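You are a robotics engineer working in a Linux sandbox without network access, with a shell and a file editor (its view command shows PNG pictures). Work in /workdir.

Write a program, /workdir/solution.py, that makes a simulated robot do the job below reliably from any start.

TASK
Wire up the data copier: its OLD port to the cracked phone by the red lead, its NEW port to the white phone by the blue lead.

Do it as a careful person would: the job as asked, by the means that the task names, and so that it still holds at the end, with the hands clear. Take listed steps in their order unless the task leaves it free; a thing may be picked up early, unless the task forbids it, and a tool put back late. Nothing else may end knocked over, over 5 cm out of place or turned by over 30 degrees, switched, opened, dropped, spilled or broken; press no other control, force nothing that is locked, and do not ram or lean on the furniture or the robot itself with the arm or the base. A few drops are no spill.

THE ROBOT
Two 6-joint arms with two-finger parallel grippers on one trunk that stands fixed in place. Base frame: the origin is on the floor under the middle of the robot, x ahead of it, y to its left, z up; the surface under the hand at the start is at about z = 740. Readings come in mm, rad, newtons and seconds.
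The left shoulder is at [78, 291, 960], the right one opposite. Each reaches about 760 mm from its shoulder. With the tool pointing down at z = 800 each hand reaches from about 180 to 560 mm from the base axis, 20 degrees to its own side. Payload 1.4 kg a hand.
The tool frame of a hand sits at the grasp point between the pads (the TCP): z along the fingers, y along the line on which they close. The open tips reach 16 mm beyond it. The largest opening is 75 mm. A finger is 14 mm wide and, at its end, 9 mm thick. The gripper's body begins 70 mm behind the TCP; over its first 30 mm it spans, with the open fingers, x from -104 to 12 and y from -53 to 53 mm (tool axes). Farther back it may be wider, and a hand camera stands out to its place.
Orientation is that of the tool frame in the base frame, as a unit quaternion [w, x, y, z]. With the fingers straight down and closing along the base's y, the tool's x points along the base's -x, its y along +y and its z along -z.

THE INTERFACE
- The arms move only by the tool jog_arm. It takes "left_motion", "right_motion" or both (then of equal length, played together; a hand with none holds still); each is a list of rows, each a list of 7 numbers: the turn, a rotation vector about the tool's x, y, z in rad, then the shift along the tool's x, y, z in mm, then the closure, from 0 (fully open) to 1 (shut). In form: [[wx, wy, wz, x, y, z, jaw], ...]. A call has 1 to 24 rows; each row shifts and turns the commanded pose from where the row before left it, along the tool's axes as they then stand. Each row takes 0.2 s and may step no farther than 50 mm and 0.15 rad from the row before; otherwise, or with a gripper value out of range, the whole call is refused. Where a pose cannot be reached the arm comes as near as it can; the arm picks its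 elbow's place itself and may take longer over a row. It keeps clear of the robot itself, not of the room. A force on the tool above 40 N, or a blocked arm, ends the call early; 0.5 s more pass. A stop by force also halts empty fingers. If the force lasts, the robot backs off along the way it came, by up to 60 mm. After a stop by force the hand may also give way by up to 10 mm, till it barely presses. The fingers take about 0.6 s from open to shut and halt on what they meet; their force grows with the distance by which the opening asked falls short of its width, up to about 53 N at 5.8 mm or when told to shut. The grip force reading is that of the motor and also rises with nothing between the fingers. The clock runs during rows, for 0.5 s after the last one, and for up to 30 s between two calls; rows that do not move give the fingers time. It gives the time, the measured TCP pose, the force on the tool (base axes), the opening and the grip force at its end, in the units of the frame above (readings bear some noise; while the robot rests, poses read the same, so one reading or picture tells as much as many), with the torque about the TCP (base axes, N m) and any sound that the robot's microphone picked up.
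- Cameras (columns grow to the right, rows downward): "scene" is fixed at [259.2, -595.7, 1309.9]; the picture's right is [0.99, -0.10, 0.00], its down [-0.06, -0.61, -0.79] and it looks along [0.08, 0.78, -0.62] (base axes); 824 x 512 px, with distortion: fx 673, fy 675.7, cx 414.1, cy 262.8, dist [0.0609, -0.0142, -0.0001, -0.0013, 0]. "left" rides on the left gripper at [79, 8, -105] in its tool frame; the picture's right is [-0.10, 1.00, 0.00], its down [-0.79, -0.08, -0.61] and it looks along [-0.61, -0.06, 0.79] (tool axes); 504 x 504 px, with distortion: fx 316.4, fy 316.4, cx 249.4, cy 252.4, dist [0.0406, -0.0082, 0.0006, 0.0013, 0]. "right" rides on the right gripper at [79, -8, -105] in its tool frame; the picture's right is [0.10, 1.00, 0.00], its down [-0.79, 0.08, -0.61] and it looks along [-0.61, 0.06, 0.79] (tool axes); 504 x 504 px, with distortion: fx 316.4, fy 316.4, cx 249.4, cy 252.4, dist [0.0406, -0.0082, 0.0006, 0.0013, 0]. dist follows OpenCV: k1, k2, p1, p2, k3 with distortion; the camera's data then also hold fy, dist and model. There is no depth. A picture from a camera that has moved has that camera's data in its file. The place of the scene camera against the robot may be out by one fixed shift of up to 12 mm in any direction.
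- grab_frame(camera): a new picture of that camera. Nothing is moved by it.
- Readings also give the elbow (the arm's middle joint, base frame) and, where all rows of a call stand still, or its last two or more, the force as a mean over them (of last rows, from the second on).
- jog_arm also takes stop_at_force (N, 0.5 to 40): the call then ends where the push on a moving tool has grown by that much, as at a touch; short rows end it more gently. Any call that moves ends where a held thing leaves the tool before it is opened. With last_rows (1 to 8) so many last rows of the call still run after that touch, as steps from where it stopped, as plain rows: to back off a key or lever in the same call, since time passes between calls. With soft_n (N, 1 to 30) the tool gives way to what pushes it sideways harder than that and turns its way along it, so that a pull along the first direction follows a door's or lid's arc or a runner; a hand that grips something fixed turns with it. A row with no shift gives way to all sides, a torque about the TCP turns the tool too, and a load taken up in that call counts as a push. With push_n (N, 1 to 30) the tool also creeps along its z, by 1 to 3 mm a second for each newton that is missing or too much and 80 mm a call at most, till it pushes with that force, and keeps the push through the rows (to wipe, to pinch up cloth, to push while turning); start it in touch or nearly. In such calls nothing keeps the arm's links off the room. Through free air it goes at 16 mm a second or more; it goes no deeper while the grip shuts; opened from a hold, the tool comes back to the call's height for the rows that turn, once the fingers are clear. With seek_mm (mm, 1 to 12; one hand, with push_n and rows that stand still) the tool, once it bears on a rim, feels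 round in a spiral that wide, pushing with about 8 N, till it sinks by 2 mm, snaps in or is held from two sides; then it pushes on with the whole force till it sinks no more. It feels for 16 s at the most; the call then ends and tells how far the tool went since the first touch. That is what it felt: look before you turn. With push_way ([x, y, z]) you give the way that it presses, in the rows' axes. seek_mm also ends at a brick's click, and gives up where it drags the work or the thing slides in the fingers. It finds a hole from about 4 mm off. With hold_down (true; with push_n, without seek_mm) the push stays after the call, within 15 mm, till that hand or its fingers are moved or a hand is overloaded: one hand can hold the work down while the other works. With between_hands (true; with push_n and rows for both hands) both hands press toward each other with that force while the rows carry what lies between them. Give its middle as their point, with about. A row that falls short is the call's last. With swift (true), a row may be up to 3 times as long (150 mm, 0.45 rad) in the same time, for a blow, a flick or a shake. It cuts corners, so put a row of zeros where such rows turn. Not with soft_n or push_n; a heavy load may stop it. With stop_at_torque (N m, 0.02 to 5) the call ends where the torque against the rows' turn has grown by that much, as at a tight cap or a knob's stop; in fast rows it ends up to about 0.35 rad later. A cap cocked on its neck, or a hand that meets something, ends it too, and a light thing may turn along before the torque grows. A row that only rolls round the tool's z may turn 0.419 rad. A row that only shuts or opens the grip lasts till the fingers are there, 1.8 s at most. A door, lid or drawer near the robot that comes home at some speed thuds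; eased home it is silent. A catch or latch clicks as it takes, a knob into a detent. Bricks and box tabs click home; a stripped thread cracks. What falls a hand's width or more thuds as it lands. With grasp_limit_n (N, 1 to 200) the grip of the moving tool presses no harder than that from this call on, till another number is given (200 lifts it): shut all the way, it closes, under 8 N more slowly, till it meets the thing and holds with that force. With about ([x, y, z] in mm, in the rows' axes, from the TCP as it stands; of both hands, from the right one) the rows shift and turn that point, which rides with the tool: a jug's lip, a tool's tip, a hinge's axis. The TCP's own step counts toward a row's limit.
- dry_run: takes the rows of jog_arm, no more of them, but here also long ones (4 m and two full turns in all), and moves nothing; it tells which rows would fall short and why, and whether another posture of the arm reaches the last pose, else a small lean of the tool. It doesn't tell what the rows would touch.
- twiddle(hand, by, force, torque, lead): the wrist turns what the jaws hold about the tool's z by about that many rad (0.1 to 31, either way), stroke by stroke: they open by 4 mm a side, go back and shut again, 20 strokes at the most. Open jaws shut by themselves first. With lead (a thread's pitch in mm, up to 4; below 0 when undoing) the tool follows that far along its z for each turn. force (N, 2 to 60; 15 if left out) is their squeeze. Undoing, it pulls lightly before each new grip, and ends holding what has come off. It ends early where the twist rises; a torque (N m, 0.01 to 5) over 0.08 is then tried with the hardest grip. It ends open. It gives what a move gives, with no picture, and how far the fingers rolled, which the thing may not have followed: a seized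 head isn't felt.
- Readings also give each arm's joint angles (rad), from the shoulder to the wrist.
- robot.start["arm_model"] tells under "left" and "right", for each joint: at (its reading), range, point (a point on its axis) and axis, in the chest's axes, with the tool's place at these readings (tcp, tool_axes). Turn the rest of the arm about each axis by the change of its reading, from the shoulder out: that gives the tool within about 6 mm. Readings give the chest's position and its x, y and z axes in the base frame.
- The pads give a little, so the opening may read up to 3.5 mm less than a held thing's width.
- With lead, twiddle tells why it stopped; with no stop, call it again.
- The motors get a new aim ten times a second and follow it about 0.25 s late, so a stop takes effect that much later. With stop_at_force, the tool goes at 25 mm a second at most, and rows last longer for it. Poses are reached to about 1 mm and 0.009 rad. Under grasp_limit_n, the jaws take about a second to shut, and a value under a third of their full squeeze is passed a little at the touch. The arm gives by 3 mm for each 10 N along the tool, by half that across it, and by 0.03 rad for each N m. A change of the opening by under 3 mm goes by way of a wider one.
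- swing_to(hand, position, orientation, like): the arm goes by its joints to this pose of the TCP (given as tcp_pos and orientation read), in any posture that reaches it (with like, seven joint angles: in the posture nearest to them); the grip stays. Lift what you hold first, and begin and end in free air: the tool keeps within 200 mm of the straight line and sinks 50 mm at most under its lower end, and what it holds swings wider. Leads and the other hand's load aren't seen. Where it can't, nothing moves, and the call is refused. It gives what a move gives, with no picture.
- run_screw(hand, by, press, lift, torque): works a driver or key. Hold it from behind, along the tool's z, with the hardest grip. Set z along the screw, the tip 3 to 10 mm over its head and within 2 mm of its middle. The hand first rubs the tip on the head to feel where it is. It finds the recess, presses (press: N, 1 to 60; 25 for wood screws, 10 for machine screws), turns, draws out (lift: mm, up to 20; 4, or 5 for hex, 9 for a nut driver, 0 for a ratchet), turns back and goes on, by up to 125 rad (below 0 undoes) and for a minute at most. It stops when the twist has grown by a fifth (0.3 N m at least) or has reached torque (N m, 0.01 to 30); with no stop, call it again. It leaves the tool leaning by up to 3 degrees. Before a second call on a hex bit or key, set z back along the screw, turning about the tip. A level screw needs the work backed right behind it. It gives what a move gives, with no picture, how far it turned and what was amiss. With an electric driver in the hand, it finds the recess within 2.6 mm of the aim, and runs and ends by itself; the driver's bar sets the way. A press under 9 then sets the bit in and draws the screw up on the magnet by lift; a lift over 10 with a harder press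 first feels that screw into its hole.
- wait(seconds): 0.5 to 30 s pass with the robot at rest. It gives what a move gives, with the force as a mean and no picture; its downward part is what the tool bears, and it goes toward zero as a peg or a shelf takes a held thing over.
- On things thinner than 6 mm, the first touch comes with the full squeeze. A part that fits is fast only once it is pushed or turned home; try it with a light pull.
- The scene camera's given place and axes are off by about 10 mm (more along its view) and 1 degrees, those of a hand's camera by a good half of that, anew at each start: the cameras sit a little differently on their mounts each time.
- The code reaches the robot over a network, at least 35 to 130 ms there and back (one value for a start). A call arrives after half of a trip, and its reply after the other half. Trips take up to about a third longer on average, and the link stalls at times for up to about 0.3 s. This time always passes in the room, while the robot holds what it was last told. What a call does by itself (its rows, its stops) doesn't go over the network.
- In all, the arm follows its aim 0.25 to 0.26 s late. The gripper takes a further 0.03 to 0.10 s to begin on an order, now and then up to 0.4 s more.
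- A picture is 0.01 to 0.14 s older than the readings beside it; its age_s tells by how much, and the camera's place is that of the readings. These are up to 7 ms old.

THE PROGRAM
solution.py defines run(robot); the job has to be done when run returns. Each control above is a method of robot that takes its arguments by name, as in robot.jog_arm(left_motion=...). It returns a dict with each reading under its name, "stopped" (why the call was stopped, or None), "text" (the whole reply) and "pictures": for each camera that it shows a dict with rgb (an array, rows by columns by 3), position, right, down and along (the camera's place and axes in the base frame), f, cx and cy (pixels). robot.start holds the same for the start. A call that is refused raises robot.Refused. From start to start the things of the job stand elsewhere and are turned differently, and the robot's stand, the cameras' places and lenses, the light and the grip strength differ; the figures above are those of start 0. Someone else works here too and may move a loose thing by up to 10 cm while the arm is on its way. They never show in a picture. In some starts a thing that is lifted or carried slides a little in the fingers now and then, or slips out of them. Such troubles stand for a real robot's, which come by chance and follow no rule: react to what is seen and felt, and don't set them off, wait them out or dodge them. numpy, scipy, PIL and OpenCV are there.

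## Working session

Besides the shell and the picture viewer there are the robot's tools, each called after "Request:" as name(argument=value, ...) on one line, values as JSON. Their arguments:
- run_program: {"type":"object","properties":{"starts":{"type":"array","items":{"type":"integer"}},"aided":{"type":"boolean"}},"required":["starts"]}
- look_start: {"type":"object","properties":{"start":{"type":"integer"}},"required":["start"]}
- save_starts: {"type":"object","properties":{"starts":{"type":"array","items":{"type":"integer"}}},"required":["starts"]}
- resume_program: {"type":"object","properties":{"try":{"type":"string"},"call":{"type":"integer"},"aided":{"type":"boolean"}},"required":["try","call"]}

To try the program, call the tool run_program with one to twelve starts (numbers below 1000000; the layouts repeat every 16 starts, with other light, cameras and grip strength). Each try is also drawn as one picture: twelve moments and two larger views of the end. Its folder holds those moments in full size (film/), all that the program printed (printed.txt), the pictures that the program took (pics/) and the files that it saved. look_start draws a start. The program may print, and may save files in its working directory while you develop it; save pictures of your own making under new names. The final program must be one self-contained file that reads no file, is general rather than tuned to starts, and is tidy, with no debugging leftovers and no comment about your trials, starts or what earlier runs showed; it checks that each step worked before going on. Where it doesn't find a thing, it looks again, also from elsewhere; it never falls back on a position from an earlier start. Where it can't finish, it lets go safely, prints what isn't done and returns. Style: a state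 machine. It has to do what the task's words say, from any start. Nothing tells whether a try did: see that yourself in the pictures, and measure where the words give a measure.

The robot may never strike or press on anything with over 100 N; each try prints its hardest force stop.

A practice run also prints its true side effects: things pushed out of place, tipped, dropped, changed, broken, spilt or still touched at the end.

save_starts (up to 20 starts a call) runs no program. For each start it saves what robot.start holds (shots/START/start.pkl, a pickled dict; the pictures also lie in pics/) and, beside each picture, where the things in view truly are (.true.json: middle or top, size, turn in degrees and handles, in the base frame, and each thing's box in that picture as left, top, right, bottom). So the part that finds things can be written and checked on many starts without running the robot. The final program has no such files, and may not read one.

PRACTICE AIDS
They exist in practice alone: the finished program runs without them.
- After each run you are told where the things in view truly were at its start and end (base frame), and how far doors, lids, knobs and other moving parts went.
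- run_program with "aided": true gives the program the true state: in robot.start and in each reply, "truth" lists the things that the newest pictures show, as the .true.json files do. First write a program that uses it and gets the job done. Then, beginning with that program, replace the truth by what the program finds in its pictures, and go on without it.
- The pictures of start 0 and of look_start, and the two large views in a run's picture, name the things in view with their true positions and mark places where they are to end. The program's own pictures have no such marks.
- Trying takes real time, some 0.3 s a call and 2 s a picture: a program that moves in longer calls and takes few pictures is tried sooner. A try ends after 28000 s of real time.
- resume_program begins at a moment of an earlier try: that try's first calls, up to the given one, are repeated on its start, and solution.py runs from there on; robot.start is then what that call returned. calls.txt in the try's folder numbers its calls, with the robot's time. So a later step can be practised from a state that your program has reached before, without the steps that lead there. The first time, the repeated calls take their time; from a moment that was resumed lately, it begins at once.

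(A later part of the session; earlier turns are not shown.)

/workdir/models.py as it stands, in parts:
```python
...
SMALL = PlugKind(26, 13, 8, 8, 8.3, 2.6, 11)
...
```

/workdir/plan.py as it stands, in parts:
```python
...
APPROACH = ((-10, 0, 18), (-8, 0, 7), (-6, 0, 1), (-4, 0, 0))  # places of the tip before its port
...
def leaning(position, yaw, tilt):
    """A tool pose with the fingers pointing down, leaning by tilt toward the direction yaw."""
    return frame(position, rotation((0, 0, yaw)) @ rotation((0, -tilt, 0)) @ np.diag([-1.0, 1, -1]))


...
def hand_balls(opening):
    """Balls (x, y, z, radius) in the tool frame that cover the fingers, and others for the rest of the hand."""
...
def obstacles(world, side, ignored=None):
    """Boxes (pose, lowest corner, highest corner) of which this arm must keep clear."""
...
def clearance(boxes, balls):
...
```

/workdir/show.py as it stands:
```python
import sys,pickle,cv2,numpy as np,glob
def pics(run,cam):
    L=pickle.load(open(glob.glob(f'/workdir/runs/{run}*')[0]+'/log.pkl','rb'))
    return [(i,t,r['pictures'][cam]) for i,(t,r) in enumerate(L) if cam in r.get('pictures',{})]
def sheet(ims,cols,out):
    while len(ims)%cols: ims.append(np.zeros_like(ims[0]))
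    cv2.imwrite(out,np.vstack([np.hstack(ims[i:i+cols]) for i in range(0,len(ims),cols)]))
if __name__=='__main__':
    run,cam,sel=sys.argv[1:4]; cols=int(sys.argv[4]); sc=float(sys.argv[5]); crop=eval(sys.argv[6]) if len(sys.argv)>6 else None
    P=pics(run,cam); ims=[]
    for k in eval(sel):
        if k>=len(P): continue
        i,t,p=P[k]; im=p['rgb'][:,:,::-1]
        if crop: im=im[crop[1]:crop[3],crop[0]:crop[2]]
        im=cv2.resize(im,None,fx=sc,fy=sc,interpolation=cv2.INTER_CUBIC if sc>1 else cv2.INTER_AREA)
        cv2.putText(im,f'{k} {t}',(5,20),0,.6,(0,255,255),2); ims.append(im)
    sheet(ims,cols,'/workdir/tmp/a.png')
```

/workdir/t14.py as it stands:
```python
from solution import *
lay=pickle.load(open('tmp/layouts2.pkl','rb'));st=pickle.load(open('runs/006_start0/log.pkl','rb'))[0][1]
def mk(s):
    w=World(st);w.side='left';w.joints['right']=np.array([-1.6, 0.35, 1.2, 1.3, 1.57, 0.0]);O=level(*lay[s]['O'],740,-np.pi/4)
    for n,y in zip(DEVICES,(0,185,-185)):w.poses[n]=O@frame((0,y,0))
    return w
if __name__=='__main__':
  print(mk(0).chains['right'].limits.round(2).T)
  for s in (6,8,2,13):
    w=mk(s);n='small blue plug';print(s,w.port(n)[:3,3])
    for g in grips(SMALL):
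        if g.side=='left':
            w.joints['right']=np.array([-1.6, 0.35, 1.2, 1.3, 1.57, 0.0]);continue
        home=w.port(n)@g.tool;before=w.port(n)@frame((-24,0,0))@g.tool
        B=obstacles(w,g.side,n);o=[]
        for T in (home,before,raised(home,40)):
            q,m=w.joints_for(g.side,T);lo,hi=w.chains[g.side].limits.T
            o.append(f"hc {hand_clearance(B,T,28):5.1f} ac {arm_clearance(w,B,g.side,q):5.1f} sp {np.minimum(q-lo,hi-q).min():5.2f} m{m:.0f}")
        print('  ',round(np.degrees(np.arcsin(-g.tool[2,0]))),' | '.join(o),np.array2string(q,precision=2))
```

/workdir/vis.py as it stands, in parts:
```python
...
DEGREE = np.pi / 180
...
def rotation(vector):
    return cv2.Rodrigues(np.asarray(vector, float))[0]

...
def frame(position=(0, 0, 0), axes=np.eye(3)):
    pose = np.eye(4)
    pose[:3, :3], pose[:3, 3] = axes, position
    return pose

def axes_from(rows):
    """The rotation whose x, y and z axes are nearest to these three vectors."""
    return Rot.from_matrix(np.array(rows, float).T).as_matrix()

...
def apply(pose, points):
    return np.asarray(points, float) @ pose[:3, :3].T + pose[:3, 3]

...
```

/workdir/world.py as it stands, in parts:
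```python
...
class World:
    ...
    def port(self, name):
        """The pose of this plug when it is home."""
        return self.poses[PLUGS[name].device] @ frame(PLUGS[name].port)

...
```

View /workdir/tmp/a.png

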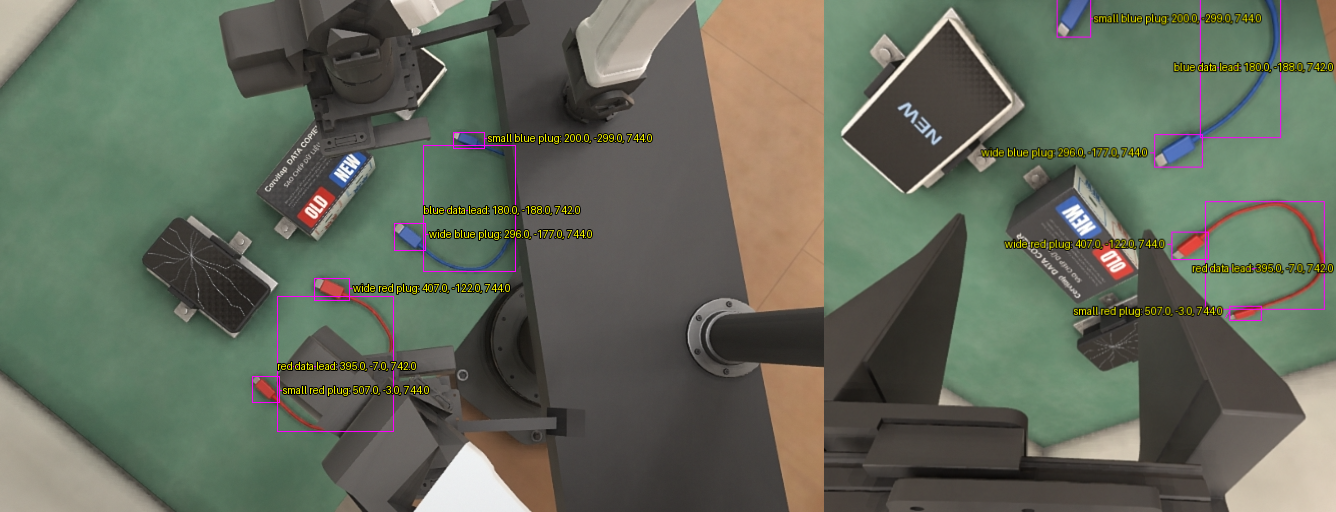

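```bash
cd /workdir; cat > t23.py <<'E'
from t14 import *
w=mk(6);n='small blue plug'
B=obstacles(w,'right',n)
B[0]=(w.poses['plate'],(-170,-430,-101.5),(159-1.1,425,-41.5))
M=frame((79,-8,-105),axes_from([[0.10, 1.00, 0.00],[-0.79, 0.08, -0.61],[-0.61, 0.06, 0.79]]))
cube=apply(M,np.array(list(product(np.linspace(-12,12,7),np.linspace(-12,12,7),np.linspace(-24,0,7)))))
names=['plate','idle','copier','wall','cr','cr2','wh','wh2']
for tilt,back,lift in [(-19,35.7,0),(0,9,.5),(-4,9.5,2.2),(-6,9.5,3),(-8,9.5,3.7)]:
  for yaw in (0,-5):
    kind=SMALL
    sine, cosine = np.sin(tilt * DEGREE), np.cos(tilt * DEGREE)
    tool = leaning((-back - 16 * sine, 0, 17 * cosine + 7 * abs(sine) - kind.height / 2+lift), 0, tilt * DEGREE)
    o=[]
    for place in [(8,0,0),(4,0,0),(1.6,0,0),*APPROACH[::-1]]:
        T=w.port(n)@frame(place,rotation((0,0,yaw*DEGREE)))@frame((-8,0,0))@tool
        fingers, body = (np.c_[apply(T, balls[:, :3]), balls[:, 3]] for balls in hand_balls(13))
        c=np.c_[apply(T,cube),np.zeros(len(cube))]
        o.append(f'{place[0]}: cam {clearance(B[:1],c):.1f} fin {clearance(B[6:8],fingers):.1f}')
    print(tilt,back,lift,yaw,' | '.join(o))
E
python3 t23.py; python3 show.py 016_start13 right "range(0,40,3)" 5 0.6
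```

```text
-19 35.7 0 0 8: cam 8.4 fin 0.0 | 4: cam 5.8 fin 3.1 | 1.6: cam 4.2 fin 3.1 | -4: cam 0.7 fin 3.1 | -6: cam -0.5 fin 4.1 | -8: cam 0.0 fin 10.1 | -10: cam 8.9 fin 21.1
-19 35.7 0 -5 8: cam 13.0 fin -1.0 | 4: cam 10.2 fin 2.2 | 1.6: cam 8.6 fin 3.1 | -4: cam 4.9 fin 3.1 | -6: cam 3.9 fin 4.1 | -8: cam 3.9 fin 10.1 | -10: cam 9.4 fin 21.1
0 9 0.5 0 8: cam -10.7 fin 1.2 | 4: cam -13.5 fin 1.2 | 1.6: cam -14.0 fin 1.2 | -4: cam -17.2 fin 1.2 | -6: cam -16.8 fin 2.2 | -8: cam -16.3 fin 8.2 | -10: cam -12.1 fin 19.2
0 9 0.5 -5 8: cam -4.4 fin 0.5 | 4: cam -7.2 fin 1.2 | 1.6: cam -8.9 fin 1.2 | -4: cam -12.8 fin 1.2 | -6: cam -13.0 fin 2.2 | -8: cam -12.2 fin 8.2 | -10: cam -8.7 fin 19.2
-4 9.5 2.2 0 8: cam -4.3 fin 1.2 | 4: cam -5.4 fin 1.2 | 1.6: cam -7.1 fin 1.2 | -4: cam -9.3 fin 1.2 | -6: cam -10.7 fin 2.2 | -8: cam -8.7 fin 8.2 | -10: cam -6.7 fin 19.2
-4 9.5 2.2 -5 8: cam 1.4 fin 0.6 | 4: cam -1.4 fin 1.2 | 1.6: cam -3.1 fin 1.2 | -4: cam -5.4 fin 1.2 | -6: cam -6.9 fin 2.2 | -8: cam -5.1 fin 8.2 | -10: cam -3.3 fin 19.2
-6 9.5 3 0 8: cam -0.8 fin 1.1 | 4: cam -2.0 fin 1.1 | 1.6: cam -3.7 fin 1.1 | -4: cam -6.0 fin 1.1 | -6: cam -6.7 fin 2.1 | -8: cam -5.6 fin 8.1 | -10: cam -3.3 fin 19.1
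-6 9.5 3 -5 8: cam 4.6 fin 0.4 | 4: cam 1.8 fin 1.1 | 1.6: cam 0.1 fin 1.1 | -4: cam -2.4 fin 1.1 | -6: cam -3.3 fin 2.1 | -8: cam -2.1 fin 8.1 | -10: cam 0.1 fin 19.1
-8 9.5 3.7 0 8: cam 4.1 fin 0.9 | 4: cam 1.5 fin 0.9 | 1.6: cam -0.2 fin 0.9 | -4: cam -2.6 fin 0.9 | -6: cam -2.9 fin 1.9 | -8: cam -2.3 fin 7.9 | -10: cam 0.2 fin 18.9
-8 9.5 3.7 -5 8: cam 8.4 fin 0.4 | 4: cam 5.8 fin 0.9 | 1.6: cam 4.5 fin 0.9 | -4: cam 0.8 fin 0.9 | -6: cam 0.5 fin 1.9 | -8: cam 0.9 fin 7.9 | -10: cam 3.8 fin 18.9
```

```bash
cd /workdir; cut -c1-170 runs/014_start9/dev.txt | head -120
```

```text
c0 p0 STATE survey None
c0 p0 hand right (108.49999999999997, 0.4331797235023042)
c0 p0 hand left (136.0, 0.8713235294117645)
c3 p0 travel left (1, np.float64(45.7)) err [ 0.2 -1.4  1.2 -0.1  0.2 -0.1]
c4 p1 copier 0.0
c5 p1 travel left (1, np.float64(45.2)) err [ 0.2 -0.5  1.5 -0.2  0.2 -0.3]
c6 p2 copier 0.83
c6 p2 cracked phone 0.92 [  0.  185.2  -0.   -0.   -0.   -0. ]
c6 p2 white phone 0.91 [  -0.2 -185.1   -0.     0.    -0.    -0.3]
c6 p2  patch [328. 106.] [('wide red plug', 0.9), ('small red plug', 0.46)]
c6 p2     wide red plug [522.1  -6.5 744.5] [-0.6  0.1 -0.8] (516.0, -14.0, 744.0, -3.0, 90)
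c6 p2  patch [161.  15.] [('wide blue plug', 0.86), ('small blue plug', 0.52)]
c6 p2  patch [ 75. 154.] [('wide blue plug', 0.45), ('small blue plug', 0.72)]
c6 p2     small blue plug [ 336.5 -173.5  744. ] [-3.   0.1  4.3] (323.0, -170.0, 744.0, -4.0, 90)
c6 p2 STATE choose None
c6 p2 STATE locate wide red plug
c7 p2 travel left (1, np.float64(117.9)) err [ 1.7  0.4  3.6  0.1  0.4 -0.1]
c8 p3  patch [318. 128.] [('wide red plug', 0.39), ('small red plug', 0.89)]
c8 p3  patch [173. 226.] [('wide red plug', 0.87), ('small red plug', 0.8)]
c8 p3     small red plug [553.2 150.8 743.8] [-18.9  -0.9  -1.7] (546.0, 138.0, 744.0, -21.0, 90)
c8 p3     wide red plug [528.5  -1.3 744.6] [-0.9  0.5 -0.5] (516.0, -14.0, 744.0, -3.0, 90)
c9 p3 travel left (1, np.float64(92.0)) err [-1.3  1.  -2.6  0.3 -0.5  0.1]
c10 p4  patch [231. 145.] [('wide red plug', 0.9), ('small red plug', 0.73)]
c10 p4     wide red plug [528.1  -1.6 744.7] [-1.5  0.8 -0.5] (516.0, -14.0, 744.0, -3.0, 90)
c10 p4   grip wide red plug left tilt 28 turn 0 stranded None
c10 p4 STATE grasp wide red plug
c11 p4 travel left (1, np.float64(17.8)) err [-1.9  1.  -2.   0.1  0.2  0.1]
c12 p5   miss [ 1.8  2.3 56.2] (9, 705, 0.93) 0.91
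c12 p5     wide red plug [528.4  -1.  744.4] [-1.5  0.  -0. ] (516.0, -14.0, 744.0, -3.0, 90)
c14 p6   miss [ 2.4 -1.9 41. ] (6, 682, 0.94) 0.91
c14 p6     wide red plug [528.6  -0.9 744.3] [-1.3 -0.1  0.1] (516.0, -14.0, 744.0, -3.0, 90)
c16 p7   miss [ 0.7 -0.6 11.6] (6, 615, 0.91) 0.91
c16 p7     wide red plug [528.4  -1.  744.2] [-1.5 -0.4 -0.7] (516.0, -14.0, 744.0, -3.0, 90)
c18 p8   miss [-1.1  0.1  0.7] (6, 534, 0.91) 0.9
c18 p8     wide red plug [528.6  -1.2 744.1] [-1.1 -0.4 -0.8] (516.0, -14.0, 744.0, -3.0, 90)
c19 p8   width 15.4
c21 p9    tip [-40.4  89.6 -15.2   0.3   0.7  42. ] H [-12.6  22.2] 27.6 0.93 0.9 F [ 0.  1. -1.] 89
c21 p9 STATE carry wide red plug
c22 p9 travel left (1, np.float64(2.0)) err [-1.7  1.  -0.7 -0.3  0.4 -0.2]
c23 p10    tip [-7.9  2.7 20.4  0.   0.4  0.5] H [-12.6  22.3] 27.8 0.9 0.92 F [ 2.  0. -1.] 89
c25 p11    tip [-6.8  1.  14.3  0.1 -0.2  0.1] H [-12.6  22.3] 27.6 0.9 0.9 F [0. 1. 1.] 90
c27 p12    tip [-9.   0.5 -1.6  0.1 -0.3  0. ] H [-12.5  22.2] 27.7 0.89 0.88 F [ 8.  1. -1.] 90
c29 p13    tip [-6.3 -0.8 -2.1 -0.2  0.1 -0.1] H [-12.5  22.2] 27.7 0.89 0.8 F [-8. -0.  0.] 90
c31 p14    tip [-3.4 -1.   0.2  0.   0.  -0.2] H [-12.4  22.2] 27.6 0.88 0.76 F [ 6. -0. -1.] 90
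c31 p14 STATE enter wide red plug
c33 p15    tip [ 1.4 -0.9  2.6  0.1 -0.2 -0.1] H [-12.5  22.2] 27.6 0.88 0.86 F [-11.  -1.   0.] 90
c35 p16    tip [ 2.6 -0.8  0.5  0.2 -0.4  0. ] H [-12.2  22.4] 27.6 0.88 0.86 F [-7.  0.  1.] 89
c36 p16   rock 7 2 [ 0.   1.7 -3. ]
c37 p17    tip [ 5.2 -0.2  0.5  0.5 -0.5  0.1] H [-12.2  22.3] 27.6 0.89 0.86 F [ 3. -0. -1.] 89
c37 p17 STATE seat wide red plug
c38 p17   !!  snap
c38 p17   rock 12 1 (np.float64(6.163673281418291), 0, 0)
c39 p18    tip [ 9.7 -0.4  0.7  0.4 -0.8 -0.6] H [-12.   22.5] 27.6 0.87 0.67 F [-9.  1. -2.] 88
c40 p18   rock 14 2 (np.float64(10.73091353094009), 0, 0)
c41 p19    tip [ 9.6 -0.4  0.7  0.5  0.3 -0.5] H [-11.7  22.6] 27.6 0.87 0.81 F [7. 1. 2.] 86
c41 p19 STATE release wide red plug
c43 p20    tip [ 9.6 -0.3  0.7  0.3  0.2  0.1] H [-11.8  22.6] 27.6 0.87 0.78 F [6. 1. 1.] 86
c45 p20 STATE choose wide red plug
c45 p20 STATE locate small red plug
c46 p20 travel left (1, np.float64(2.7)) err [-3.   0.6 -2.7 -0.4  0.1  0.1]
c47 p21  patch [239. 149.] [('small red plug', 0.88)]
c47 p21  patch [  2. 210.] [('small red plug', 0.53)]
c47 p21     small red plug [555.7 146.6 744. ] [-5.  -0.4 -0.4] (548.0, 135.0, 744.0, -6.0, 90)
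c47 p21   grip small red plug left tilt 34 turn 0 stranded None
c47 p21 STATE grasp small red plug
c48 p21 travel left (1, np.float64(53.0)) err [ 1.4 -0.4 -1.3 -0.   0.9 -0. ]
c49 p22   miss [-1.9 -1.3 55.9] (6, 246, 0.93) 0.9
c49 p22     small red plug [555.6 146.7 743.6] [-4.8 -2.1  0.1] (548.0, 135.0, 744.0, -6.0, 90)
c51 p23   miss [ 1.2 -1.3 36.1] (6, 217, 0.91) 0.9
c51 p23     small red plug [555.7 146.6 743.5] [-4.7 -2.5  0.3] (548.0, 135.0, 744.0, -6.0, 90)
c53 p24   miss [-2.4 -0.2  9.7] (6, 196, 0.91) 0.9
c53 p24     small red plug [555.9 146.7 743.5] [-4.8 -2.  -0.1] (548.0, 135.0, 744.0, -6.0, 90)
c55 p25   miss [ 0.6 -0.7  0.4] (6, 194, 0.82) 0.9
c55 p25     small red plug [555.4 146.9 743.5] [-4.8 -1.7 -0.6] (548.0, 135.0, 744.0, -6.0, 90)
c56 p25   width 11.5
c58 p26    tip [-123.8   62.4  -13.6    0.5   -1.1   39.2] H [-7.8 22.2] 33.2 0.93 0.84 F [ 0. -0. -2.] 90
c58 p26 STATE carry small red plug
c59 p26 travel left (1, np.float64(2.0)) err [ 3.   4.  -2.8 -0.4 -0.3 -0.4]
c60 p27    tip [-15.2   5.7  18.5   0.   -0.3   0.8] H [-7.6 22. ] 33.1 0.87 0.89 F [-1. -1.  0.] 89
c62 p28    tip [-14.8   4.7   5.   -0.2   0.3   0.6] H [-7.6 22. ] 33.1 0.89 0.88 F [-3. -2.  2.] 88
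c64 p29    tip [-7.5 -2.7 -0.6  0.1 -0.1 -0.3] H [-7.7 22.1] 33.2 0.91 0.89 F [-5. -1.  0.] 89
c66 p30    tip [-3.6 -1.3  1.   0.2 -0.5 -0.3] H [-7.7 21.9] 33.1 0.9 0.9 F [-2. -1.  0.] 89
c68 p31    tip [-3.6 -1.2 -4.1 -0.1  0.3 -0.2] H [-7.7 22. ] 33.2 0.89 0.82 F [ 7.  2. -2.] 88
c68 p31 STATE enter small red plug
c70 p32    tip [ 1.7  0.2  0.8 -0.1 -0.3 -0. ] H [-7.7 22.1] 33.1 0.86 0.91 F [-11.  -3.  -0.] 89
c71 p32   rock 7 1 [0. 0. 0.]
c72 p33    tip [ 2.9  0.4  0.9 -0.  -0.4  0.1] H [-7.6 22. ] 33.1 0.86 0.91 F [-10.  -4.  -0.] 89
c74 p34    tip [ 2.9  0.3  0.8  0.  -0.5  0.1] H [-7.6 22. ] 33.1 0.85 0.91 F [-0.  1.  2.] 89
c75 p34   rock 7 2 [ 0.  -0.8 -1.8]
c76 p35    tip [ 3.   0.4  0.8 -0.  -0.7 -0. ] H [-7.6 22. ] 33.1 0.85 0.91 F [6. 2. 0.] 89
c78 p36    tip [ 2.9  0.4  0.9  0.2 -0.6  0.1] H [-7.6 22. ] 33.1 0.87 0.91 F [-1.  2. -0.] 89
c79 p36   rock 7 1 [ 0.  -1.6 -3.5]
c80 p37    tip [ 3.4  0.5  1.   0.3 -0.6  0.1] H [-7.7 22. ] 33.1 0.86 0.91 F [ 3.  2. -1.] 89
c82 p38    tip [ 3.6  0.4  0.8  0.3 -0.8  0.1] H [-7.6 22. ] 33.1 0.85 0.91 F [-4. -0.  2.] 89
c83 p38   rock 7 2 [ 0.  -2.5 -5.4]
c84 p39    tip [ 3.7  0.3  0.8  0.1 -1.   0. ] H [-7.6 22. ] 33.1 0.86 0.91 F [-6. -1.  3.] 89
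c84 p39 STATE seat small red plug
c85 p39   !!  snap
c85 p39   rock 12 1 (np.float64(4.682099667389284), 0, 0)
c86 p40    tip [ 7.5  0.   0.9  0.2 -1.1  0. ] H [-7.6 21.9] 33.1 0.82 0.91 F [ 8.  3. -1.] 89
c87 p40   rock 14 2 (np.float64(8.477646346546386), 0, 0)
c88 p41    tip [ 7.4 -0.1  0.9 -0.2  0.   0.1] H [-7.6 22. ] 33.1 0.82 0.91 F [-10.  -3.  -0.] 88
c88 p41 STATE release small red plug
c90 p42    tip [ 7.4 -0.2  0.9 -0.1 -0.1  0.1] H [-7.7 22. ] 33.0 0.81 0.91 F [-1.  0.  0.] 88
c92 p42 STATE choose small red plug
c92 p42 STATE locate wide blue plug
c93 p42 travel left (1, np.float64(21.5)) err [ 0.1 -2.3  0.8  0.4  0.2  0.2]
c94 p43  patch [250. 144.] [('wide blue plug', 0.36), ('small blue plug', 0.79)]
c94 p43     small blue plug [ 339.6 -164.2  744. ] [-3.1 -0.  -0.4] (323.0, -170.0, 744.0, -4.0, 90)
c95 p43 travel left (1, np.float64(52.1)) err [-1.1  1.1 -0.  -0.2  0.5 -0.1]
c96 p44  patch [275.  87.] [('wide blue plug', 0.9), ('small blue plug', 0.47)]
c96 p44  patch [128. 201.] [('wide blue plug', 0.71), ('small blue plug', 0.89)]
c96 p44     wide blue plug [372.9 -13.2 744.3] [-20.6  -0.5  -1.5] (360.0, -20.0, 744.0, -22.0, 90)
c96 p44     small blue plug [ 340.  -163.9  744. ] [-1.6 -0.1  0.6] (323.0, -170.0, 744.0, -4.0, 90)
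c96 p44   grip wide blue plug left tilt 28 turn 0 stranded None
c96 p44 STATE grasp wide blue plug
c97 p44 travel left (1, np.float64(50.9)) err [-1.3  0.8  0.5 -0.3  0.4 -0. ]
c98 p45   miss [ 1.2  0.7 56.1] (6, 539, 0.87) 0.91
c98 p45     wide blue plug [373.  -13.5 744.3] [-20.8  -0.4  -0.9] (360.0, -20.0, 744.0, -22.0, 90)
c100 p46   miss [ 0.5  0.8 28.9] (6, 414, 0.85) 0.91
```

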